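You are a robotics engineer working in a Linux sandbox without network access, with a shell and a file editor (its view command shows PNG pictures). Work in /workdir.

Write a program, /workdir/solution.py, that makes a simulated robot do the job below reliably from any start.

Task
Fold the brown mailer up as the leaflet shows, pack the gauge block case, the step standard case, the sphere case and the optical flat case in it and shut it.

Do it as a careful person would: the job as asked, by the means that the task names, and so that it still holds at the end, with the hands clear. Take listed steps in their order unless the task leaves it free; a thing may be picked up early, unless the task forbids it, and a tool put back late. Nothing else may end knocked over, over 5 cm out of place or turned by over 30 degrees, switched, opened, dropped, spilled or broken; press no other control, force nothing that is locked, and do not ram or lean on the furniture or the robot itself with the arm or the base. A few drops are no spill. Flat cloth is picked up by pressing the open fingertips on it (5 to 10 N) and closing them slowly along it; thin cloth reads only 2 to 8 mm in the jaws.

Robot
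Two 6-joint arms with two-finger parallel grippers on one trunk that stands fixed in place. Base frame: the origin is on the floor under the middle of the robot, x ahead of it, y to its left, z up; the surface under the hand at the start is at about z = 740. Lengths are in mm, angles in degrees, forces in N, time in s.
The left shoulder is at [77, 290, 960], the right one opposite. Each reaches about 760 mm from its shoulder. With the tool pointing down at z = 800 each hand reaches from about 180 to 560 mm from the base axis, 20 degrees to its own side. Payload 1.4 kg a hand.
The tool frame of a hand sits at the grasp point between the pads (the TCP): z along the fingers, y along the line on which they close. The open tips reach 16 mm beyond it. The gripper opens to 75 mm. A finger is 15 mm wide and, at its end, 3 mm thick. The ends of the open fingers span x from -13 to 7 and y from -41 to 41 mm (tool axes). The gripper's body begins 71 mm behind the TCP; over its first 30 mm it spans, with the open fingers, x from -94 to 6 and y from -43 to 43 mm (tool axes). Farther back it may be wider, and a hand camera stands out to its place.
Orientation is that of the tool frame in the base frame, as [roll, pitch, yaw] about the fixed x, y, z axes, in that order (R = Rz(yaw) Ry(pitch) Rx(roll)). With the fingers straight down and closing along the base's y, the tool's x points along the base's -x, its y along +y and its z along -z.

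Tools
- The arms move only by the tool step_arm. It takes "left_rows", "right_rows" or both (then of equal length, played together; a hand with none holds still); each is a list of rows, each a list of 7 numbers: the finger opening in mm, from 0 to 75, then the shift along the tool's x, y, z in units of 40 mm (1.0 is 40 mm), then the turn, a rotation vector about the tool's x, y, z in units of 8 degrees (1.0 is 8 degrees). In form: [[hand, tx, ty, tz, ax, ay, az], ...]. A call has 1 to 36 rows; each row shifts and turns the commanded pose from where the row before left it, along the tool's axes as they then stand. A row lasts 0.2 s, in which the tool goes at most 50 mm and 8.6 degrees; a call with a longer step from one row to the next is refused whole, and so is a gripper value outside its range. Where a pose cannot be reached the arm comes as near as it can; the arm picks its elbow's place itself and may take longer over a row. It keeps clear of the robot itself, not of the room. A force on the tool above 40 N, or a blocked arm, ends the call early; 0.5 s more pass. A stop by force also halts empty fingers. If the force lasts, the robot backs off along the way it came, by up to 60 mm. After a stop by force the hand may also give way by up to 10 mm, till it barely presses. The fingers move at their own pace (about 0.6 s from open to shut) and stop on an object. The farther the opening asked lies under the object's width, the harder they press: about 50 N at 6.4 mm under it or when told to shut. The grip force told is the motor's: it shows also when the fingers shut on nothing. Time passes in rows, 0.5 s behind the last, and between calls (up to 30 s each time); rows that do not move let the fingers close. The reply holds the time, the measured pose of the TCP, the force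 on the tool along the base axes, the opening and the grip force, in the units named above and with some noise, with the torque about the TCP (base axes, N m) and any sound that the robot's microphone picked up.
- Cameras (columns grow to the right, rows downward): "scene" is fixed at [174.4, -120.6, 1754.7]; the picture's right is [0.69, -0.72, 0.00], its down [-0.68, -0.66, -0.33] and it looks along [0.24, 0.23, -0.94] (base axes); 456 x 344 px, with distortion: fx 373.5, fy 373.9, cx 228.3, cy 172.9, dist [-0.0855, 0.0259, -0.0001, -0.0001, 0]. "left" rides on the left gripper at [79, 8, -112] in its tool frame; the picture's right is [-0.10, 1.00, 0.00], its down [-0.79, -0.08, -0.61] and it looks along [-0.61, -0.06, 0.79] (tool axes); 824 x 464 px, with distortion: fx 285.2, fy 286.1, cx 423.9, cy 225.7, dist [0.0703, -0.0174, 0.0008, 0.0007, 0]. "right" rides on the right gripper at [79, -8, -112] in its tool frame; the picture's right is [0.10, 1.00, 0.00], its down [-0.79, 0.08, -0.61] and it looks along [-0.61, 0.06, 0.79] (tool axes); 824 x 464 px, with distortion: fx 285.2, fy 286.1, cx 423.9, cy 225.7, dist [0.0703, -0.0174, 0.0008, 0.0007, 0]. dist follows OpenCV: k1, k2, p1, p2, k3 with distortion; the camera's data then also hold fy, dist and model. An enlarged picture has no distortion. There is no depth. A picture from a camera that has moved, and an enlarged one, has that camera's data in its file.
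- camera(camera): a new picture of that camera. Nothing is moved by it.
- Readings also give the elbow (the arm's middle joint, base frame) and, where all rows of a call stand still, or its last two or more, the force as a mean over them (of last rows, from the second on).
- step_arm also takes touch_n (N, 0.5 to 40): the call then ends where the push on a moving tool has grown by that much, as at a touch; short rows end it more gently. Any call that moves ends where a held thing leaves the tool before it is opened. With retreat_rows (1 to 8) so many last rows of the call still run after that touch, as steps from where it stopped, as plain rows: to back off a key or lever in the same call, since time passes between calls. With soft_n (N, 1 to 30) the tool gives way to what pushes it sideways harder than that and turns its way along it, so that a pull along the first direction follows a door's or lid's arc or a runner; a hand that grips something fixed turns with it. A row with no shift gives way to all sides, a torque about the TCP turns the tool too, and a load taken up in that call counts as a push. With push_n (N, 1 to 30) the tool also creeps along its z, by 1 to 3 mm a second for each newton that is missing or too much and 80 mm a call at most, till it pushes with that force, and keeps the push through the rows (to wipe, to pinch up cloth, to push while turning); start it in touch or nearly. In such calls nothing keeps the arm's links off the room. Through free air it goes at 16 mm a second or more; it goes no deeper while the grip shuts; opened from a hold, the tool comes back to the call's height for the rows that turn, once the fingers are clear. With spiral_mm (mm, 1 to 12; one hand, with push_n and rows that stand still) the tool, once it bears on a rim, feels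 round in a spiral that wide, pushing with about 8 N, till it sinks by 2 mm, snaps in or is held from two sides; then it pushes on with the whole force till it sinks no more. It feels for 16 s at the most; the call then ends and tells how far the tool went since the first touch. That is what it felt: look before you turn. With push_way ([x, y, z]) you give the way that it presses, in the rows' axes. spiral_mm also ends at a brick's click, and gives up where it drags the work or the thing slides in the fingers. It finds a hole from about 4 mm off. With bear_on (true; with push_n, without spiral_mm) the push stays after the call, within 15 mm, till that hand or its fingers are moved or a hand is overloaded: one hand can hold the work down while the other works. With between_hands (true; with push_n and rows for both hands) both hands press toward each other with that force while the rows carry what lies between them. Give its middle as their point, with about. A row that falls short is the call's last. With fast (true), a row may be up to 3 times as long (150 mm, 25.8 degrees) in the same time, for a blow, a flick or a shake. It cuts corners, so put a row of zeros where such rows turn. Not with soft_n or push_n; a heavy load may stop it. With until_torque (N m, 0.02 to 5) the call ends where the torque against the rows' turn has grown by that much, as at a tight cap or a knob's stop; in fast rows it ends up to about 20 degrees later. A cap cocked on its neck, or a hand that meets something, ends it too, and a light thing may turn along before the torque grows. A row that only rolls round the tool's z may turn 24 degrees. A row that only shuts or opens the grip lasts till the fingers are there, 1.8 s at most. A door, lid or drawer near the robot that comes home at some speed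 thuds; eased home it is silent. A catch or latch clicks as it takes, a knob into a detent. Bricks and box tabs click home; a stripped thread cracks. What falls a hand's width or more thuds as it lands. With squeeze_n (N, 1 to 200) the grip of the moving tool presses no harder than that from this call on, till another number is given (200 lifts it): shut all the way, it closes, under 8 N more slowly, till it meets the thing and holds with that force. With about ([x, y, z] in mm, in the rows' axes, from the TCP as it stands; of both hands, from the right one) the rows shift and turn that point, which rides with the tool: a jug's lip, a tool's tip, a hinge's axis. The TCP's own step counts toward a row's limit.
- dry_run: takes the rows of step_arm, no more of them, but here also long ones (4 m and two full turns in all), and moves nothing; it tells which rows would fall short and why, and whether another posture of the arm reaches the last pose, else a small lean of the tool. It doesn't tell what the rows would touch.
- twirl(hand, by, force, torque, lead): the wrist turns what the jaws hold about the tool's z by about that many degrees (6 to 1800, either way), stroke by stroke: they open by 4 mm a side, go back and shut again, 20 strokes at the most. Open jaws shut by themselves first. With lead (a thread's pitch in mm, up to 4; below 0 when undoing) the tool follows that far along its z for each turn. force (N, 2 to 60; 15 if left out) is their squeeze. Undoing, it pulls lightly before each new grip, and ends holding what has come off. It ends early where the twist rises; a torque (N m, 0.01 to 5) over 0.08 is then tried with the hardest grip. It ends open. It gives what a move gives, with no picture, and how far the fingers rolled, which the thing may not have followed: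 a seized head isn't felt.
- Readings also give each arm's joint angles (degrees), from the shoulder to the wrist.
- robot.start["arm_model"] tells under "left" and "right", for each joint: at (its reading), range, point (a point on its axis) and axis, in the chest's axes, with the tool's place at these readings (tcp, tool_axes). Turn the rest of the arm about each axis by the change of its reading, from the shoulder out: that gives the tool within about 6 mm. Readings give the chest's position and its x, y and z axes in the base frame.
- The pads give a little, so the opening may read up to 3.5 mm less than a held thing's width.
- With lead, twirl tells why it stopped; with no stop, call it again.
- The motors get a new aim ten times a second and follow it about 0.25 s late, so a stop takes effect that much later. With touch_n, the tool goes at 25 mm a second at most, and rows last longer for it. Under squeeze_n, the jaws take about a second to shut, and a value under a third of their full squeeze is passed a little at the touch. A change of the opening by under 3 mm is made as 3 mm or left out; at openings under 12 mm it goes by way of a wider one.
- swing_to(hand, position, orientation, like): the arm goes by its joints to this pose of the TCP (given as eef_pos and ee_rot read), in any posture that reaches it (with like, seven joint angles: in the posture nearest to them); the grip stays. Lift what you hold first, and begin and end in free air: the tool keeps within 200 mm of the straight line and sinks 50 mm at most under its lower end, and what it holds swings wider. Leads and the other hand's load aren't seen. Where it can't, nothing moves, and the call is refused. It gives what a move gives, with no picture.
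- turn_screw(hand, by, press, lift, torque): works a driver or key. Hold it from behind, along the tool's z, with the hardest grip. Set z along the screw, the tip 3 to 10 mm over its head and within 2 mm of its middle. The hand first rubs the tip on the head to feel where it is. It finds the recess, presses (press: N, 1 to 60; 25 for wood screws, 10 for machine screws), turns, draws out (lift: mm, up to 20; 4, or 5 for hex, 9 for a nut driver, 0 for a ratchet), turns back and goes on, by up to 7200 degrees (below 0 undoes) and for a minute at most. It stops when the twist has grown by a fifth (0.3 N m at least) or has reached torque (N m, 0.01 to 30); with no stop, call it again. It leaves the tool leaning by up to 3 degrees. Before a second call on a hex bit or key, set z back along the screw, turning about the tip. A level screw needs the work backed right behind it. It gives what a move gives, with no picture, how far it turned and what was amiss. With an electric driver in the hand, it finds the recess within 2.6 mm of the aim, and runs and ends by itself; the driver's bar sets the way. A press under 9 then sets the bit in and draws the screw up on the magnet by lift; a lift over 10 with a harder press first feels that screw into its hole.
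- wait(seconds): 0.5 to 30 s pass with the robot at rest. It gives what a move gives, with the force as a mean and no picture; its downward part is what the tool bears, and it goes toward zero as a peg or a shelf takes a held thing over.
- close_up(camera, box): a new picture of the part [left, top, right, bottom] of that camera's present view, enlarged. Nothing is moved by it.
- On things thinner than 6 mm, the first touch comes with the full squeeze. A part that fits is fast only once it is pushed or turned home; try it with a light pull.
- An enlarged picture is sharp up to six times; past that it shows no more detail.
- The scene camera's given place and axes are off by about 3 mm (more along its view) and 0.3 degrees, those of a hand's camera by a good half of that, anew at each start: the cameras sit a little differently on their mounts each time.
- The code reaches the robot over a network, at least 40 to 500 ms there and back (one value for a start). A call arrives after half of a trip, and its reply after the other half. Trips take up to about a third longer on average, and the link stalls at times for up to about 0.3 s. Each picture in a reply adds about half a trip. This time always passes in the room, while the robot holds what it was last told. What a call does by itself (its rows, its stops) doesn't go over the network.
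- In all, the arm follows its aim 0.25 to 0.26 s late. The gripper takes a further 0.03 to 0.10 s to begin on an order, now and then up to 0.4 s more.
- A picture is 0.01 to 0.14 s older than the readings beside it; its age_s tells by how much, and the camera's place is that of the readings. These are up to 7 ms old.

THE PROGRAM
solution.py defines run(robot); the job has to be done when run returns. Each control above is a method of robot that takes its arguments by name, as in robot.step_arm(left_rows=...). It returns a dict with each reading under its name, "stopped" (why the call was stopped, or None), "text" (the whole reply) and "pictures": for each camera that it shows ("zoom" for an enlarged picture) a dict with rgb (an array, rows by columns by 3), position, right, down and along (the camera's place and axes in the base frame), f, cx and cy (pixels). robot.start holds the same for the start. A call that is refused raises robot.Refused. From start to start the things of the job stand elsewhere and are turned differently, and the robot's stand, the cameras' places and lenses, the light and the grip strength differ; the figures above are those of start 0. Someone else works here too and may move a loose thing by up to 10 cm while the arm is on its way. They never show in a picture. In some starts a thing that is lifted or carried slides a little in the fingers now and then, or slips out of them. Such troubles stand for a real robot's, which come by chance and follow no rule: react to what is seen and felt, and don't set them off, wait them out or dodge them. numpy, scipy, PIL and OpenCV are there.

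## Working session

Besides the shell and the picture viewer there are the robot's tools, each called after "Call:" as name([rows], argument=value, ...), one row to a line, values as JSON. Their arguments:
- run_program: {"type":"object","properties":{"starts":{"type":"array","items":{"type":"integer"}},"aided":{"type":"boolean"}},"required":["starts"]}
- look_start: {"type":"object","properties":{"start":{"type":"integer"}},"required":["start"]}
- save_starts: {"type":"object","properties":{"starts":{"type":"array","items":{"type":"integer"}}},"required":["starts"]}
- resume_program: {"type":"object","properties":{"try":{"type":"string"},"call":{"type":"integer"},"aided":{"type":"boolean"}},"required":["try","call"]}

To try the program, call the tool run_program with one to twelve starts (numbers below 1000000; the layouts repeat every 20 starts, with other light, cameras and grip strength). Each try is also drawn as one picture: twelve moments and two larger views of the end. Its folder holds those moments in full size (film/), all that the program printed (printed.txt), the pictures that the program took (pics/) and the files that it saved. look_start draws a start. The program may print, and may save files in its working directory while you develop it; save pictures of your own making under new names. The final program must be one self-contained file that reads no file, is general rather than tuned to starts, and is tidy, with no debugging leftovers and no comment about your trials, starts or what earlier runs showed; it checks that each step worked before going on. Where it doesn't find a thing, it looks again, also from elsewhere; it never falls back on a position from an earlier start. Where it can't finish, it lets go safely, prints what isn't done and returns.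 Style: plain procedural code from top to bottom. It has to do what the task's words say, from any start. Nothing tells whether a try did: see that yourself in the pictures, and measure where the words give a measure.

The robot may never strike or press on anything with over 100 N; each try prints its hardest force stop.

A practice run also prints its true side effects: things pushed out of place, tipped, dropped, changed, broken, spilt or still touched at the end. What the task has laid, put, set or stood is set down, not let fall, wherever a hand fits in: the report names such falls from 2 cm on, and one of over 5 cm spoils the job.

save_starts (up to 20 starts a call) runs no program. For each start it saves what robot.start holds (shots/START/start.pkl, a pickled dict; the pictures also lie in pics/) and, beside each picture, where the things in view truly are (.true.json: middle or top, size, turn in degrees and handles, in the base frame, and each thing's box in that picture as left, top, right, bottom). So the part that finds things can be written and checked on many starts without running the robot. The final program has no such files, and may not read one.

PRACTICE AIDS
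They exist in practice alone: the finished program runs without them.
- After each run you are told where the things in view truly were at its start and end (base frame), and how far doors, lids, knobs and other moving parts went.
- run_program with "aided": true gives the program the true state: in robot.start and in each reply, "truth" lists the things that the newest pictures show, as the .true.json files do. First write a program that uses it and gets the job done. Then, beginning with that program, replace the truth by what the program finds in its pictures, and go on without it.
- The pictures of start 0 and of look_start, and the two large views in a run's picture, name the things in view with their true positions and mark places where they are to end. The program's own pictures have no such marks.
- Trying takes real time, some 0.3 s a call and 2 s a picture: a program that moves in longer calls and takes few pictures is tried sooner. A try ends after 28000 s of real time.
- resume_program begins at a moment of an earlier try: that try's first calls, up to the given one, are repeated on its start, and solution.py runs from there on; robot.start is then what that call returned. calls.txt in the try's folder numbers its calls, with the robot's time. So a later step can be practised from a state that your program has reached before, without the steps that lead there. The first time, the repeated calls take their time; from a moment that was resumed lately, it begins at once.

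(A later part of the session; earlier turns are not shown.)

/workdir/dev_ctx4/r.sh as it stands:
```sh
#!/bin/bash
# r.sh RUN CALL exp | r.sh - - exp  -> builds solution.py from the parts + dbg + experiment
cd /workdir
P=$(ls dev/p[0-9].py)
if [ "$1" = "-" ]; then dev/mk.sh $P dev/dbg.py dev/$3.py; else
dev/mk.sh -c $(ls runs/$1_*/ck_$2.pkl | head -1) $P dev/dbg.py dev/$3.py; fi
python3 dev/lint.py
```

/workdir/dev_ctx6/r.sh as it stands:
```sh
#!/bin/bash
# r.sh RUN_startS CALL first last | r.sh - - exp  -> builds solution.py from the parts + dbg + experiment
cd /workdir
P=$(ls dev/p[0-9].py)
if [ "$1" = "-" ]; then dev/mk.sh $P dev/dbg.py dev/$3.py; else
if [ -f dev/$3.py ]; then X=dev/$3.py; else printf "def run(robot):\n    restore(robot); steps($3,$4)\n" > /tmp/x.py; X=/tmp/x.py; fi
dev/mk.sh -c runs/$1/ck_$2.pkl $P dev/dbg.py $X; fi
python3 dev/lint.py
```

```bash
cd /workdir; cat runs/072_start7/log.txt | sed -E 's/ (ga|op|sp|st)\([^)]*\)//g' | cut -c1-170
```

```text
===== 12 the wings call 648
#649 grip_wall r(-23,-84,46) e(0,1,1) F(0,0,-1) o36.0 back=90 M(403,-2,1,1) front=89 Linn=98 Rbaear=90 Rfrear=90 Rinn=98 Rout=90 Rtop=81
#650 grip_wall grip r 8.8 M(404,0,1,0)
#651 grip_wall r(-28,-83,42) e(-1,2,0) F(2,1,-10) o8.8 
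#652 fold_wing l(77,107,108) e(2,-2,3) F(1,1,1) o0.0 Lbaear=90 Ltop=81
#653 fold_wing l(38,111,104) e(-0,-2,1) F(-1,-0,0) o0.0 Lwin=13
#654 fold_wing l(32,108,105) e(3,-0,2) F(-3,-1,1) o0.0 Lwin=22
#655 fold_wing l(31,107,104) e(1,-1,1) F(-2,-2,0) o0.0 Lwin=24
#656 fold_wing l(23,101,103) e(0,1,0) F(-3,-2,0) o0.0 Lout=90 Lwin=44
#657 fold_wing l(16,89,105) e(-3,-1,1) F(-2,-3,0) o0.0 Lwin=75
#658 fold_wing l(14,76,108) e(-5,-3,1) F(-0,-1,-0) o0.0 Lwin=100
#659 fold_wing l(16,76,108) e(-3,-3,2) F(0,-1,-0) o0.0 
#660 fold_wing l(19,77,109) e(-1,-2,2) F(1,-1,-0) o0.0 Lwin=98
#661 fold_wing l(27,73,107) e(4,6,-1) F(1,-2,1) o0.0 Lwin=108
#662 fold_wing l(22,68,108) e(-1,0,-0) F(1,-1,-0) o0.0 Lwin=114 lid=-2
#663 fold_wing l(30,57,113) e(1,-0,4) F(1,-1,0) o0.0 Lwin=132 lid=-4
#664 fold_wing l(30,57,111) e(1,-1,2) F(0,-1,1) o0.0 
#665 fold_wing l(34,55,106) e(-1,4,-3) F(2,-2,-0) o0.0 Lwin=140
#666 fold_wing l(36,52,108) e(1,1,-1) F(2,-2,-0) o0.0 Lwin=144
#667 fold_wing l(41,47,112) e(2,-1,4) F(1,-2,-1) o0.0 Lwin=154
#668 fold_wing l(41,48,110) e(1,-0,1) F(1,-1,-1) o0.0 
#670 fold_wing l(26,98,108) e(-0,-1,2) F(1,-1,0) o0.0 Lwin=91
#671 fold_wing l(27,148,148) e(1,-1,2) F(1,0,2) o0.0 
#672 let_go_wall r(-26,-85,43) e(1,0,1) F(0,0,-1) o8.8 
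#673 let_go_wall grip r 35.7 
#674 lift r(-26,-84,144) e(1,1,2) F(-1,0,1) o35.7 lid=-2
#675 survey l(-27,214,205) e(1,-1,0) F(1,-1,2) o0.0 r(-37,-214,205) e(-1,2,1) F(2,1,2) o0.0 
#677 FIT (408.2,1.0,0.3) true(403,-1,1) dis 0.016 Lwin=95~1[91] lid=-4~1 back=92~0 front=89~0 0.6s
#678 grip_wall l(-23,84,47) e(0,-1,2) F(0,-0,-1) o36.0 
#679 grip_wall grip l 8.8 
#680 grip_wall l(-28,83,43) e(-1,-2,1) F(2,-2,-14) o8.8 
#681 fold_wing r(78,-111,105) e(2,0,4) F(-1,0,-0) o0.0 
#682 fold_wing r(41,-110,105) e(2,3,1) F(-4,0,-0) o0.0 Rwin=16
#683 fold_wing r(32,-107,104) e(3,2,1) F(-3,2,1) o0.0 Rwin=32
#684 fold_wing r(22,-99,103) e(-1,2,-0) F(-2,2,0) o0.0 Rwin=55
#685 fold_wing r(18,-88,106) e(-1,2,2) F(-1,2,0) o0.0 Rwin=74
#686 fold_wing r(20,-78,107) e(1,1,1) F(-1,3,1) o0.0 Rwin=95
#687 fold_wing r(23,-66,109) e(-0,1,1) F(2,2,1) o0.0 Rwin=116
#688 fold_wing r(31,-57,113) e(2,0,4) F(2,2,0) o0.0 lid=-4 Rwin=133
#689 fold_wing r(30,-56,112) e(1,2,3) F(0,1,-1) o0.0 
#690 fold_wing r(28,-58,109) e(-1,-0,-0) F(1,1,-0) o0.0 Rwin=128
#691 fold_wing r(34,-58,102) e(-1,-7,-7) F(1,2,-2) o0.0 Rwin=135
#692 fold_wing r(36,-50,109) e(1,1,-0) F(1,2,-0) o0.0 Rwin=146
#693 fold_wing r(43,-46,113) e(3,2,5) F(2,1,-1) o0.0 Rwin=157
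#694 fold_wing r(41,-47,110) e(2,1,1) F(0,1,-0) o0.0 Rwin=154
#696 fold_wing r(26,-98,108) e(0,1,2) F(1,-1,0) o0.0 Rwin=91
#697 fold_wing r(26,-149,148) e(0,0,2) F(2,-1,1) o0.0 lid=-1
#698 let_go_wall l(-26,86,44) e(1,1,2) F(0,-0,-1) o8.8 
#699 let_go_wall grip l 35.7 
#700 lift l(-26,83,143) e(1,-2,1) F(-1,-0,2) o35.7 
#701 survey l(-33,216,204) e(1,-1,-0) F(1,1,-0) o0.0 r(-30,-215,207) e(1,0,2) F(-1,0,-2) o0.0 
#703 FIT (409.1,2.3,0.8) true(404,-1,1) dis 0.017 Rwin=95~1[91] lid=-5~0 Lwin=95~1[91] back=92~0 front=89~0 0.6s
===== 13 the tuck flap call 703
#704 grip_wall l(-26,84,43) e(1,-1,1) F(1,-0,-1) o36.0 
#705 grip_wall grip l 8.8 
#706 grip_wall l(-27,84,43) e(0,-1,1) F(0,-0,-13) o8.8 
#707 crease_tuck r(-39,-198,132) e(1,2,2) F(-0,-0,0) o49.7 
#708 crease_tuck r(69,-36,195) e(0,1,-0) F(-3,-0,1) o49.7 
#709 crease_tuck grip r 2.1 lid=-5
#710 crease_tuck r(37,-35,165) e(-2,1,-3) F(1,2,0) o2.1 tuck=88
#712 crease_tuck r(39,-37,187) e(-4,-0,-1) F(2,1,-0) o2.1 lid=-2 tuck=44
#713 crease_tuck grip r 39.9 
#714 crease_tuck r(11,-35,234) e(-0,1,3) F(2,1,1) o39.9 
#715 let_go_wall l(-26,85,43) e(1,-0,1) F(0,-2,-1) o8.8 
#716 let_go_wall grip l 35.7 
#717 lift l(-27,83,143) e(0,-2,1) F(-1,-1,1) o35.7 
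#718 survey l(-31,215,204) e(1,-2,-0) F(1,0,-1) o0.0 r(-32,-214,207) e(1,0,2) F(-0,-0,0) o0.0 
#720 FIT (410.8,2.9,1.2) true(405,0,1) dis 0.045 lid=-5~1 tuck=46~0[44] Rwin=94~1[91] Lwin=95~1[91] back=92~0 front=89~0 0.6s
===== 14 shutting the lid call 720
#721 hold_rim r(-14,-85,72) e(2,0,3) F(-1,-1,-2) o0.0 
#723 hold_rim r(-20,-83,61) e(-0,1,-0) F(1,1,-4) o0.0 
#724 hold_rim r(-21,-82,61) e(-1,2,-0) F(-2,-0,-15) o0.0 
#725 shut_lid l(-41,202,129) e(1,-2,1) F(-2,1,0) o0.0 
#726 bend_tuck l(41,-21,207) e(-1,-1,3) F(-0,-0,-1) o0.0 
#727 bend_tuck l(20,-16,174) e(-2,4,-8) F(0,-0,-3) o0.0 lid=4 tuck=66
#728 bend_tuck l(21,-16,171) e(3,4,-2) F(-0,-0,-2) o0.0 tuck=68
#729 bend_tuck l(19,-17,171) e(1,3,-2) F(1,-0,-3) o0.0 
#730 bend_tuck l(19,-18,171) e(1,2,-2) F(-0,-1,-2) o0.0 lid=6 Rtop=82
#731 bend_tuck l(20,-22,169) e(2,-2,5) F(1,-2,-2) o0.0 
#732 bend_tuck l(19,-22,169) e(2,-2,4) F(1,-1,-4) o0.0 back=91
#733 bend_tuck l(17,-22,168) e(0,-2,3) F(0,0,-4) o0.0 lid=8 tuck=70
#734 bend_tuck l(21,-24,164) e(0,-4,6) F(1,-1,-6) o0.0 tuck=79
#735 bend_tuck l(21,-24,164) e(0,-4,6) F(1,-1,-7) o0.0 
#736 bend_tuck l(20,-23,162) e(-1,-3,4) F(-1,0,-6) o0.0 tuck=83
#737 bend_tuck l(24,-25,163) e(1,-5,11) F(2,-0,-9) o0.0 lid=11 tuck=76
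#738 bend_tuck l(25,-25,163) e(3,-5,12) F(1,1,-10) o0.0 
#739 bend_tuck l(25,-25,163) e(2,-5,11) F(2,-0,-10) o0.0 
#741 bend_tuck l(32,-21,197) e(-0,-1,1) F(3,-1,0) o0.0 lid=2 tuck=49
#742 lower_lid l(36,-22,191) e(1,-2,2) F(2,0,-0) o49.7 
#743 lower_lid l(31,-20,169) e(7,0,0) F(-0,1,-0) o49.7 lid=7 tuck=53
#744 lower_lid l(28,-20,168) e(4,-0,-1) F(0,0,-2) o49.7 lid=9
#745 lower_lid l(26,-20,166) e(2,-0,-3) F(-1,1,-2) o49.7 lid=11
#746 lower_lid l(21,-23,162) e(3,-3,3) F(1,-1,-3) o49.7 lid=15
#747 lower_lid l(21,-22,159) e(2,-2,1) F(-1,2,-2) o49.7 lid=17 tuck=50
#748 lower_lid l(2,-22,151) e(-4,-2,3) F(-0,-0,-4) o49.7 lid=29
#749 lower_lid l(1,-21,150) e(-4,-1,2) F(-0,1,-5) o49.7 
#750 lower_lid l(2,-20,150) e(-4,0,2) F(0,0,-4) o49.7 
#751 lower_lid l(-22,-20,130) e(-10,0,-3) F(1,3,-4) o49.7 lid=47
#752 lower_lid l(-19,-19,132) e(-7,1,-1) F(3,0,-4) o50.0 
#753 lower_lid l(-0,-15,130) e(12,5,-3) F(1,-0,-1) o49.7 lid=37
#754 lower_lid l(24,-21,167) e(-0,-1,-1) F(-1,0,1) o49.7 lid=23
#755 lift l(24,-22,231) e(-0,-2,2) F(3,-1,2) o49.7 
#756 lift r(-20,-82,104) e(-0,2,2) F(-0,0,0) o0.0 
#757 survey l(-37,192,205) e(1,-1,1) F(-2,-0,-1) o0.0 r(-40,-215,206) e(-1,1,1) F(-1,-0,0) o0.0 
#759 FIT (411.0,3.5,1.1) true(405,0,1) dis 0.001 lid=21~0[23] tuck=47~0[49] Rwin=92~1[91] Lwin=94~1[91] back=93~0 front=89~0 0.7s
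#760 hold_rim r(-21,-83,69) e(-1,1,1) F(0,-1,-1) o0.0 
#762 hold_rim r(-20,-84,61) e(-0,-0,-0) F(-0,-1,-3) o0.0 Rinn=97
#763 hold_rim r(-21,-84,61) e(-1,0,-1) F(-1,-2,-16) o0.0 
#764 shut_lid l(-64,194,129) e(1,-2,1) F(-2,0,-0) o0.0 Rtop=84
#765 bend_tuck l(28,-20,186) e(0,0,2) F(1,-0,0) o0.0 
#766 bend_tuck l(15,-7,156) e(-7,13,-26) F(0,0,0) o0.0 
#767 bend_tuck l(13,-9,153) e(-5,11,-20) F(0,1,0) o0.0 lid=25
#768 bend_tuck l(19,-18,168) e(1,2,-4) F(0,-1,-0) o0.0 lid=23
#769 bend_tuck l(21,-22,175) e(3,-2,3) F(1,-0,0) o0.0 
#770 bend_tuck l(20,-23,169) e(3,-3,5) F(0,-1,-1) o0.0 
#771 bend_tuck l(17,-20,163) e(-0,-0,-1) F(1,0,-0) o0.0 
#772 bend_tuck l(22,-20,158) e(1,-0,0) F(0,-0,-1) o0.0 
#773 bend_tuck l(24,-21,151) e(1,-1,0) F(0,-1,-0) o0.0 Rinn=95
#775 bend_tuck l(32,-21,197) e(-0,-1,1) F(1,0,0) o0.0 Rtop=86
#776 lower_lid l(36,-21,191) e(0,-1,2) F(3,-2,1) o50.4 
#777 lower_lid l(27,-16,160) e(3,4,-9) F(-1,1,-1) o50.4 
#778 lower_lid l(25,-19,163) e(0,1,-6) F(1,0,0) o50.4 
#779 lower_lid l(26,-21,165) e(2,-1,-4) F(-1,0,-0) o50.4 
#780 lower_lid l(22,-22,159) e(3,-2,0) F(0,-1,0) o50.4 
#781 lower_lid l(10,-20,145) e(5,0,-2) F(-1,-0,-0) o50.4 lid=27
#782 lower_lid l(7,-19,146) e(2,1,-1) F(-1,-1,0) o50.4 
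#783 lower_lid l(-8,-21,134) e(4,-1,1) F(-1,-0,-0) o50.4 lid=39
#784 lower_lid l(-9,-21,134) e(3,-1,1) F(-1,0,-1) o50.4 
#785 lower_lid l(-11,-21,133) e(2,-1,-0) F(-2,1,-1) o50.4 lid=41
#786 lower_lid l(-22,-21,121) e(4,-1,5) F(-1,-0,-2) o50.4 lid=50
#787 lower_lid l(-24,-21,119) e(2,-1,3) F(-2,1,-1) o50.4 lid=52
#788 lower_lid l(-26,-20,117) e(-0,-0,1) F(-2,1,0) o50.4 lid=54
#789 lower_lid l(-37,-20,97) e(-2,0,0) F(-1,-0,-1) o50.4 lid=67
#790 lower_lid l(-41,-21,72) e(6,-1,8) F(-0,-1,-3) o43.4 lid=81
#791 lower_lid l(-19,-17,79) e(-1,3,-5) F(1,-1,-2) o43.4 lid=74 Rinn=94 tuck=48
#792 lower_lid l(-21,-17,63) e(1,3,1) F(2,-2,-6) o43.4 lid=86 tuck=44
#793 lower_lid l(-22,-19,64) e(0,1,1) F(-0,-0,-9) o43.4 tuck=41
#795 lower_lid l(-2,-22,113) e(0,-2,2) F(1,-1,0) o43.4 lid=58 Rtop=87
#796 lift l(-2,-21,173) e(-0,-1,2) F(2,-1,1) o43.4 lid=53
#797 lift r(-19,-84,101) e(1,0,-0) F(-1,-0,1) o0.0 
#798 survey l(-24,236,204) e(1,-2,-0) F(2,-1,1) o0.0 r(-38,-216,204) e(1,-0,-0) F(-0,0,1) o0.0 
#800 FIT (410.5,3.1,1.0) true(404,0,1) dis 0.168 lid=51~0[53] tuck=44~0[42] Rwin=89~4[91] Lwin=91~4[91] back=93~0 front=90~3 0.6s
#800 FIT (410.4,3.1,1.0) true(404,0,1) dis 0.168 lid=51~0[53] tuck=44~0[42] Rwin=89~4[91] Lwin=91~4[91] back=93~0 front=90~3 0.5s
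#801 survey l(16,235,204) e(1,-2,-0) F(1,0,-0) o0.0 r(2,-217,203) e(1,-1,-2) F(1,1,0) o0.0 
#803 FIT (409.8,3.1,1.0) true(404,0,1) dis 0.156 lid=52~0[53] tuck=44~0[42] Rwin=89~4[91] Lwin=92~4[91] back=92~0 front=88~0 0.6s
#803 FIT (410.5,3.3,1.0) true(404,0,1) dis 0.154 lid=52~0[53] tuck=44~0[42] Rwin=66~10[91] Lwin=75~9[91] back=93~0 front=88~0 1.0s
#804 survey l(57,234,206) e(2,-2,1) F(1,-1,0) o0.0 r(43,-218,203) e(2,-1,-2) F(0,1,-0) o0.0 
#806 FIT (362.4,2.8,1.4) true(404,0,1) dis 0.253 lid=24~1[53] tuck=108~1[42] Rwin=92~4[91] Lwin=94~4[91] back=94~0 front=94~0 0.4s
#806 FIT (362.4,2.8,1.1) true(404,0,1) dis 0.296 lid=35~1[53] tuck=88~30[42] Rwin=93~22[91] Lwin=102~29[91] back=95~1 front=89~30 0.6s
```

```bash
cd /workdir; ls; ls dev; wc -l dev/p*.py; cat dev/r.sh
```

```text
__pycache__
dev
dev_ctx4
dev_ctx6
pics
runs
shots
solution.py
start0
all.py
calib1.py
calib2.py
calib3.py
calib_fit.pkl
card.py
colors.py
data.py
dbg.py
e1.py
e10.py
e11.py
e12.py
e13.py
e14.py
e15.py
e16.py
e17.py
e18.py
e19.py
e2.py
e20.py
e21.py
e22.py
e23.py
e23_ok.py
e24.py
e25.py
e26.py
e27.py
e28.py
e29.py
e3.py
e30.py
e4.py
e5.py
e6.py
e7.py
e7b.py
e8.py
e9.py
fake.py
geo.py
gripview.py
kin.py
layouts.py
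lib0.py
lint.py
mk.sh
mosaic.py
off.py
p1.py
p2.py
p3.py
p4.py
p5.py
p6.py
p7.py
r.sh
replay.py
sweep.py
t1.py
t2.py
t3.py
t4.py
t_cases.py
tile.py
x1.py
  295 dev/p1.py
  406 dev/p2.py
   83 dev/p3.py
  474 dev/p4.py
  310 dev/p5.py
  167 dev/p6.py
   23 dev/p7.py
 1758 total
#!/bin/bash
# r.sh - exp | r.sh RUN:CALL[,RUN:CALL...] first last | r.sh RUN:CALL[,...] exp  -> builds solution.py from the parts + dbg + experiment
cd /workdir
P=$(ls dev/p[0-9].py)
if [ "$1" = "-" ]; then dev/mk.sh $P dev/dbg.py dev/$2.py; else
if [ -f dev/$2.py ]; then X=dev/$2.py; else printf "def run(robot):\n    restore(robot); steps($2,$3)\n" > /tmp/x.py; X=/tmp/x.py; fi
dev/mk.sh -c $1 $P dev/dbg.py $X; fi
python3 dev/lint.py
```

```bash
cd /workdir; cat dev/p6.py; cat dev/p7.py
```

```text
# ---------------------------------------------------------------- shutting

def steer(hand, stops, extra, within=3.5):
    """Takes a fingertip through stops against springy card. What their forces lack is learnt on the way and kept in
    extra. Tells whether the tip came near each stop; if not, it has gone back the way it came."""
    for i, (T, force, point) in enumerate(stops):
        for _ in range(3):
            work(hand, [(T, force + extra, point)] * 2, 12)
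            miss = carry(T, point) - carry(where(hand), point)
            extra += miss / 8
            extra *= 4 / max(4, np.linalg.norm(extra))
            if np.linalg.norm(miss) < within:
                break
        if np.linalg.norm(miss) > 13:
            work(hand, [stop[0] for stop in stops[i::-1]], 15)
            return False
    return True


def behind_wing(hand, wing, push=True):
    """The stop at which the fingertips bear on the outer face of a wing of the lid."""
    frame = panel_frames({'back': 89, 'lid': 10 * cs(wing)[0] * push, 'left wing': wing})['left wing']
    yaw = np.interp(wing, (0, 45, 90, 155), (-100, -85, -65, -35))
    return at(hand, carry(frame, (158, 114, -3)), yaw, 57, 0, TIP, frame[:3, 2] * (2.6 + wing / 200) if push else None)


def fold_wing(hand, most):
    arm, side = job.arms[hand], job.M[:3, 1] * SIGN[hand]
    arm.grip, first = 0, behind_wing(hand, -25, False)
    move({hand: [ready(hand), shifted(first, 60 * side + 30 * UP), first]})
    move({hand: [behind_wing(hand, wing) for wing in (0, 22)]}, step=15)
    if steer(hand, [behind_wing(hand, wing) for wing in (40, 58, 76, 94, 112, 128, most - 8, most)], np.zeros(3)):
        job.robot.wait(seconds=10)
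        work(hand, [behind_wing(hand, wing, wing > 120) for wing in (130, 110, 90, 60)], 20)
        job.angles[hand + ' wing'] = 0.58 * most + 3
    move({hand: shifted(arm.aim, 50 * side + 40 * UP)})


def fold_wings():
    for hand in HANDS:
        for most in (148, 152, 156, None):
            if angle_of(hand + ' wing') > 73:
                break
            if most is None:
                raise Unfinished(f'the {hand} wing does not stay folded')
            bring_to(BOX_PLACE, 6)
            grip_wall(OTHER[hand])
            fold_wing(hand, most)
            let_go_wall(OTHER[hand])
            survey(hand + ' wing', 'lid')


def on_lid(hand, lid, tuck, panel, place, roll, finger, force=None, v=-20):
    """The stop at which a fingertip is at a place of the lid or the tuck flap: the back finger (1) or the front one (-1)."""
    frame = panel_frames({'back': 89, 'lid': lid, 'tuck': tuck})[panel]
    return at(hand, carry(frame, (place[0], v, place[1])), -90, 45, roll, (5, finger * job.arms[hand].grip / 2, 16), force)


def crease_tuck(hand):
    """Pinches the tuck flap from above and folds it forward."""
    def spot(lid, tuck, along=245):
        return on_lid(hand, lid, tuck, 'tuck', (along, 1.5), lid + tuck, 0, v=40)

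    job.arms[hand].grip = 50
    move({hand: ready(hand)}, step=40)
    move({hand: [spot(angle_of('lid'), angle_of('tuck'), along) for along in (300, 245)]})
    set_grip(hand, 0)
    work(hand, [spot(-tuck / 12, tuck) for tuck in (20, 40, 60, 90, 90) if tuck > angle_of('tuck')], 12)
    job.robot.wait(seconds=3)
    work(hand, [spot(-tuck / 12, tuck) for tuck in (60, 45)], 12)
    set_grip(hand, 40)
    move({hand: spot(-5, 45, 300)})
    job.angles['tuck'] = 45


def fold_tuck():
    for _ in range(3):
        if angle_of('tuck') < 35:
            bring_to(BOX_PLACE, 6)
            grip_wall('left')
            crease_tuck('right')
            let_go_wall('left')
            survey('lid', 'tuck')
    if angle_of('tuck') < 35:
        raise Unfinished('the tuck flap does not stay folded')


def on_tuck(hand, lid, tuck, roll, moments, along=249.5, off=0):
    """The stop at which the front fingertip bears on the tuck flap, with these moments on the lid's crease and its own."""
    frames = panel_frames({'back': 89, 'lid': lid, 'tuck': tuck})
    place = carry(frames['tuck'], (along, 0, 0))
    levers = [place - carry(frames[name], (*PANELS[name][1], THICK / 2)) for name in ('lid', 'tuck')]
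    back, up = np.linalg.solve([(-w, u) for u, _, w in levers], moments)
    return on_lid(hand, lid, tuck, 'tuck', (along, -off), roll, -1, np.array([back, 0, up]))


def hold_rim(hand):
    """Holds the box down by the top of a side wall, clear of the lid."""
    def spot(w, force=None):
        return at(hand, (-20, 84, w), 0, 25, -32, HEEL, force)

    job.arms[hand].grip = 0
    move({hand: [spot(130), spot(80), spot(68)]})
    settle(hand)
    move({hand: [spot(61.5, (0, 0, -f)) for f in (0, 2)]}, step=3)
    job.hold = spot(61.5, (0, 0, -16))
    move({hand: job.hold}, step=12)


def bend_tuck(hand):
    """Presses the tuck flap down past square, so that it bends more easily than the lid from then on."""
    def spot(lid, tuck, roll, moment):
        return on_tuck(hand, lid, tuck, roll, (0, moment), 256, 3)

    job.arms[hand].grip = 0
    first = on_tuck(hand, 0, 35, 55, (0, 0), 258, 8)[0]
    move({hand: [shifted(first, 40 * UP), first]})
    work(hand, [spot(0, 50, 55, 50), spot(0, 70, 55, 100)])
    if steer(hand, [spot(0, 85, 48, 140), spot(0, 97, 35, 150), spot(-2, 108, 28, 150), spot(-2, 118, 28, 150)], np.zeros(3)):
        job.robot.wait(seconds=5)
        job.angles['tuck'] = 64
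    work(hand, [spot(0, 90, 25, 30), spot(0, 45, 10, 0)], 15)


def lower_lid(hand):
    """Swings the lid down by the tuck flap, which is held bent till its end is behind the front wall, and presses it home."""
    arm, rest, extra = job.arms[hand], angle_of('tuck'), np.zeros(3)

    def spot(lid, tuck, roll):
        return on_tuck(hand, lid, tuck, roll, 140 * np.clip((lid / 24, (tuck - rest + 14) / (132 - rest)), 0, 1))

    def on_top(lid, roll, force):
        return on_lid(hand, lid, 0, 'lid', (189, 0), roll, 1, np.array([0, 0, -force]))

    arm.grip = 50
    work(hand, spot(0, rest - 20, 0), 15)
    if not steer(hand, [spot(*state) for state in ((0, 85, -5), (3, 100, -8), (12, 108, -6), (25, 110, 2), (38, 112, 10), (50, 113, 22))], extra):
        return
    arm.grip = 43
    work(hand, [(T, force + extra, point) for T, force, point in (spot(62, 113, 32), spot(70, 106, 39))])
    work(hand, [on_top(72, 35, 2), on_top(74, 0, 2.5)])
    work(hand, on_top(90, 0, 3))
    work(hand, on_top(90, 0, 8))
    job.robot.wait(seconds=10)
    work(hand, [on_top(90, 0, 0), on_top(80, 0, 0), on_top(50, 0, 0)])
    job.angles.update(lid=90, tuck=88)


def shut_lid():
    for _ in range(3):
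        bring_to(BOX_PLACE, 6)
        hold_rim('right')
        move({'left': ready('left')}, step=40)
        if angle_of('tuck') < 58:
            bend_tuck('left')
        else:
            job.arms['left'].grip = 0
            move({'left': shifted(on_tuck('left', 0, 35, 0, (0, 0))[0], 30 * UP)})
        lower_lid('left')
        lift('left', by=60)
        lift('right', by=40)
        survey('lid', 'tuck')
        if angle_of('lid') > 85:
            return
    raise Unfinished('the lid is not shut')


# ---------------------------------------------------------------- the job

def begin(robot):
    job.robot, job.reply = robot, robot.start
    job.arms = {hand: make_arm(robot.start, hand) for hand in HANDS}
    job.angles, job.tints, job.cases, job.packed, job.mistaken, job.locked, job.heard = {}, {}, {}, {}, {}, {}, ''


STEPS = [
    ('finding the mailer', find_blank),
    ('bringing the mailer into reach', lambda: (clear_the_way(), bring_to(WALL_PLACES['back'][0]), find_blank(known=True))),
    ('making room', make_room),
    ('the back wall', lambda: raise_wall('back')),
    ('the front wall', lambda: raise_wall('front')),
    ('the ears', fold_ears),
    ('the right side wall', lambda: fold_side('right')),
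    ('the left side wall', lambda: fold_side('left')),
    *[('packing the ' + name, lambda name=name: pack_case(name)) for name in CASES],
    ('the wings', fold_wings),
    ('the tuck flap', fold_tuck),
    ('shutting the lid', shut_lid)]
```

```bash
cd /workdir; cat dev/p1.py
```

```text
"""Folds the brown mailer, packs the four cases in it and shuts it.

Frames: the world is the base frame with the table top at z = TABLE. The mailer's frame lies on the table under the
middle of its floor: u runs toward the lid, v to the left and w up. Lengths are in mm and angles in degrees.
"""
from types import SimpleNamespace

import cv2
import numpy as np
from scipy.optimize import least_squares
from scipy.spatial.transform import Rotation

TABLE = 740.0
HANDS = ('left', 'right')
SIGN = {'left': 1, 'right': -1}
OTHER = {'left': 'right', 'right': 'left'}
UP = np.array([0.0, 0.0, 1.0])

job = SimpleNamespace()


class Unfinished(Exception):
    """A step did not work, and the job cannot go on."""


# ---------------------------------------------------------------- poses

def unit(v):
    v = np.asarray(v, float)
    return v / np.linalg.norm(v)


def pose(p, R=np.eye(3)):
    T = np.eye(4)
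    T[:3, :3], T[:3, 3] = R, p
    return T


def invert(T):
    return pose(-T[:3, :3].T @ T[:3, 3], T[:3, :3].T)


def turn(axis, degrees):
    x, y, z = axis
    c, s = np.cos(np.radians(degrees)), np.sin(np.radians(degrees))
    k = 1 - c
    return np.array([[c + x * x * k, x * y * k - z * s, x * z * k + y * s],
                     [y * x * k + z * s, c + y * y * k, y * z * k - x * s],
                     [z * x * k - y * s, z * y * k + x * s, c + z * z * k]])


def turn_of(vector):
    """The rotation of a rotation vector in degrees."""
    return cv2.Rodrigues(np.radians(np.asarray(vector, float)))[0]


def vector_of(R):
    return np.degrees(Rotation.from_matrix(R).as_rotvec())


def carry(T, X):
    return np.asarray(X, float) @ T[:3, :3].T + T[:3, 3]


def nudge(T, d):
    """T shifted and turned a little along its own axes."""
    return T @ pose(d[:3], turn_of(d[3:]))


def blend(A, B, s):
    return pose(A[:3, 3] * (1 - s) + B[:3, 3] * s, A[:3, :3] @ turn_of(vector_of(A[:3, :3].T @ B[:3, :3]) * s))


def apart(A, B):
    return np.linalg.norm(A[:3, 3] - B[:3, 3]), np.linalg.norm(vector_of(A[:3, :3].T @ B[:3, :3]))


def on_table(x, y, yaw):
    return pose([x, y, TABLE], turn(UP, yaw))


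def attitude(yaw=0.0, pitch=0.0, roll=0.0):
    """Fingers down; pitch points them away from the camera's side, roll toward the tool's +y."""
    return turn(UP, yaw) @ turn((1, 0, 0), roll) @ turn((0, 1, 0), -pitch) @ np.diag([-1.0, 1.0, -1.0])


def tool_at(place, R, point=(0, 0, 16)):
    """The tool pose that puts a point of the tool at a place."""
    return pose(np.asarray(place, float) - R @ np.asarray(point, float), R)


# ---------------------------------------------------------------- arms

JOINTS = [0, 1, 3, 4, 5, 6]
STIFFNESS = np.radians([80.0, 80.0, 80.0, 10.0, 10.0, 10.0])     # N m a degree
STRETCHED = np.array([-180, -180, 24, -180, -180, -180])         # the elbow is never straightened further
FRICTION_LAG = np.array([0.1, 0.32, 0.19, 0.15, 0.25, 0.2])      # degrees
# The ways in which an arm differs from its readings: joint zeros, tool mount, base mount and sag under its weight.
USUAL_ERRORS = np.r_[np.zeros(16), 1.3, 0.0, 0.067, 0.0, 0.5, 0.72]
ERROR_SPREAD = np.r_[1, 1, 1, 2, 2, 2, 2, 2, 2, 0.4, 0.4, 1, 8, 8, 3, 0.5, 0.7, 1.2, 0.015, 0.02, 0.12, 0.15]


def make_arm(start, hand):
    model, chest = start['arm_model'][hand], np.array(start['chest position'])
    U, _, V = np.linalg.svd(np.array(model['tool_axes']).T)
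    arm = SimpleNamespace(
        at=np.array(model['at'])[JOINTS], limits=np.array(model['range'])[JOINTS],
        points=np.array(model['point'])[JOINTS] + chest, axes=np.array([unit(model['axis'][j]) for j in JOINTS]),
        tool=pose(np.array(model['tcp']) + chest, U @ V), errors=USUAL_ERRORS.copy(), bias=np.zeros(6),
        lag=np.zeros(6), seat=np.eye(4), grip=0, command=read_pose(start, hand),
        load=np.zeros(6), flex=np.zeros(6), views=[], adrift=False)
    arm.q = solve(arm, arm.command, arm.at)[0]
    arm.aim = true_pose(arm, arm.q)
    return arm


def read_pose(reply, hand):
    return pose(reply[hand + '_eef_pos'], Rotation.from_euler('xyz', reply[hand + '_ee_rot'], degrees=True).as_matrix())


def chain(arm, q):
    """The tool's pose as the motors tell it, with every joint's axis and a point on it."""
    R, p, axes, points = np.eye(3), np.zeros(3), [], []
    for axis, point, angle in zip(arm.axes, arm.points, q - arm.at):
        axes.append(R @ axis)
        points.append(R @ point + p)
        Q = turn(axis, angle)
        R, p = R @ Q, p + R @ (point - Q @ point)
    return pose(p, R) @ arm.tool, np.array(axes), np.array(points)


def jacobian(axes, points, place):
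    return np.vstack([np.cross(axes, place - points).T, axes.T])


def weight_torques(arm, q):
    T, axes, points = chain(arm, q)
    centres = np.array([points[0], points[1:3].mean(0), points[2:4].mean(0), points[4], points[5],
                        carry(T, [-44, 0, -85])])
    masses = np.array([0, 1.2, 1.0, 0.45, 0.35, 0.7])
    beyond = np.cumsum(masses[::-1])[::-1, None]
    levers = np.cumsum((centres * masses[:, None])[::-1], 0)[::-1] - points * beyond
    return (levers[:, 0] * axes[:, 1] - levers[:, 1] * axes[:, 0]) * 0.00981


def true_pose(arm, q, errors=None, torques=None):
    """Where the tool truly is at these joint readings."""
    e = arm.errors if errors is None else errors
    torques = weight_torques(arm, q) if torques is None else torques
    T = nudge(chain(arm, q + e[:6] + np.r_[0, e[18:22], 0] * torques)[0], e[6:12])
    middle = pose([400, 0, TABLE])
    return invert(nudge(middle, e[12:18]) @ invert(middle)) @ T


def solve(arm, T, q):
    """Joint readings for a pose as the motors tell it, and how far they fall short."""
    scale, low, high = np.array([1, 1, 1, 150, 150, 150.0]), np.maximum(arm.limits[:, 0], STRETCHED), arm.limits[:, 1]
    for _ in range(40):
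        F, axes, points = chain(arm, q)
        miss = np.r_[T[:3, 3] - F[:3, 3], np.radians(vector_of(T[:3, :3] @ F[:3, :3].T))] * scale
        if np.abs(miss).max() < 0.03:
            break
        J = jacobian(axes, points, F[:3, 3]) * scale[:, None]
        for _ in range(3):
            step = np.degrees(np.linalg.solve(J.T @ J + (25 + miss @ miss) * np.eye(6), J.T @ miss))
            J[:, (q <= low) & (step < 0) | (q >= high) & (step > 0)] = 0
        q = np.clip(q + step, low, high)
    return q, np.linalg.norm(miss)


def solve_true(arm, T, q):
    """Joint readings at which the tool truly lies at T, and how far they fall short."""
    for _ in range(3):
        before = q
        q, short = solve(arm, T @ invert(true_pose(arm, q)) @ chain(arm, q)[0], q)
        if np.abs(q - before).max() < 3:
            break
    return q, short


def room_in_joints(hand, T):
    """How many degrees the joints have left at a pose; below zero where it is out of reach."""
    arm = job.arms[hand]
    q, short = solve_true(arm, T, np.array([25.0, 45, 80, 45, 90, 0]))
    return -short if short > 0.5 else min((q - arm.limits[:, 0]).min(), (arm.limits[:, 1] - q).min(), q[2] - 12)


def ease(hand, T):
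    """How well a pose suits the arm: the room in its joints, or less where the hand comes near the trunk."""
    return min(room_in_joints(hand, T), *(carry(T, [(98, 0, -121), (-44, 0, -230)])[:, 0] - (155, 190)) / 3)


def joints_now(hand):
    return solve(job.arms[hand], read_pose(job.reply, hand), np.array(job.reply[hand + '_joint angles'])[JOINTS])[0]


def where(hand):
    arm = job.arms[hand]
    return true_pose(arm, joints_now(hand) - arm.flex)


def command_for(arm, T, load):
    """Moves the arm's plan on to T. Gives the pose to command so that it gets there, pressing with the load."""
    q = solve_true(arm, T, arm.q)[0]
    arm.lag = np.clip(arm.lag + (q - arm.q) / 0.5, -1, 1)
    arm.q, arm.aim = q, T
    _, axes, points = chain(arm, q)
    push = jacobian(axes, points, carry(T, load[3:]))[:3].T @ load[:3] / 1000
    arm.flex = push * np.r_[0, arm.errors[18:22], 0]
    return chain(arm, np.clip(q + arm.bias + arm.lag * FRICTION_LAG + push / STIFFNESS + arm.flex, *arm.limits.T))[0]


def row_between(A, B, grip):
    D = invert(A) @ B
    return [float(x) for x in np.r_[grip, D[:3, 3] / 40, vector_of(D[:3, :3]) / 8]]


def move(ways, step=30.0, **options):
    """Takes each hand through its list of stops, together. A stop is a pose, or a pose with a force and the point of
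    the tool that is to exert it. Tells whether the hands got through without being stopped."""
    ways = {hand: way if isinstance(way, list) else [way] for hand, way in ways.items()}
    commands = {hand: [job.arms[hand].command] for hand in ways}
    for i in range(max(map(len, ways.values()))):
        legs = {}
        for hand, way in ways.items():
            arm, stop = job.arms[hand], way[min(i, len(way) - 1)]
            T, load = (stop[0], np.r_[stop[1], stop[2]]) if isinstance(stop, tuple) else (stop, np.r_[0, 0, 0, arm.load[3:]])
            legs[hand] = arm.aim, T, np.r_[arm.load[:3], arm.load[3:] if arm.load[:3].any() else load[3:]], load
            arm.load = load
        count = 1
        for A, B, before, after in legs.values():
            far, turned = apart(A, B)
            count = max(count, int(np.ceil(max(far / step, turned / min(6.5, step / 2), np.linalg.norm(after[:3] - before[:3]) / min(5, step / 3)))))
        for hand, (A, B, before, after) in legs.items():
            for s in np.arange(1, count + 1) / count:
                commands[hand].append(command_for(job.arms[hand], blend(A, B, s), before + (after - before) * s))
    return play(commands, **options)


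def play(commands, **options):
    """Sends the commanded poses as rows, cut to the length that a row may have."""
    hands = list(commands)
    poses = [[commands[hand][0] for hand in hands]]
    for i in range(1, len(commands[hands[0]])):
        pairs = [commands[hand][i - 1:i + 1] for hand in hands]
        count = int(max(max(apart(A, B)[0] / 48, apart(A, B)[1] / 8.3) for A, B in pairs)) + 1
        poses += [[blend(A, B, s) for A, B in pairs] for s in np.arange(1, count + 1) / count]
    for first in range(0, len(poses) - 1, 36):
        part = poses[first:first + 37]
        rows = {hand + '_rows': [row_between(a[k], b[k], job.arms[hand].grip) for a, b in zip(part, part[1:])]
                for k, hand in enumerate(hands)}
        job.reply = job.robot.step_arm(**rows, **options)
        job.heard += job.reply.get('heard', '')
        for k, hand in enumerate(hands):
            job.arms[hand].command = part[-1][k]
            job.arms[hand].adrift |= any(key.startswith(hand) and 'out of reach' in key for key in job.reply)
        if job.reply['stopped']:
            for hand, arm in job.arms.items():
                arm.load, arm.flex, arm.adrift = np.zeros(6), np.zeros(6), True
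                arm.command, arm.q, arm.aim = read_pose(job.reply, hand), joints_now(hand), where(hand)
            return False
    return True


def settle(*hands, within=1.0):
    """Works off what hands in free air lag behind their aims."""
    for _ in range(3):
        off = [hand for hand in hands if within < apart(where(hand), job.arms[hand].aim)[0] < 30]
        if not off:
            break
        for hand in off:
            arm = job.arms[hand]
            miss = arm.q + arm.flex - joints_now(hand)
            arm.bias = np.clip(arm.bias + 0.8 * miss, -1.2, 1.2)
            arm.lag = np.where(np.abs(miss) > 0.08, np.sign(miss), arm.lag)
        move({hand: job.arms[hand].aim for hand in off})


def set_grip(hand, opening, **options):
    arm = job.arms[hand]
    arm.grip = opening
    return play({hand: [arm.command, arm.command]}, **options)


def resync(hand):
    """After a stop the commanded pose is known only roughly: commands it anew, in free air."""
    arm = job.arms[hand]
    if arm.adrift:
        try:
            angles = Rotation.from_matrix(arm.command[:3, :3]).as_euler('xyz', degrees=True)
            job.reply = job.robot.swing_to(hand=hand, position=arm.command[:3, 3].tolist(), orientation=angles.tolist(),
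                                           like=job.reply[hand + '_joint angles'])
            arm.adrift, arm.bias = False, np.zeros(6)
        except job.robot.Refused:
            pass
```

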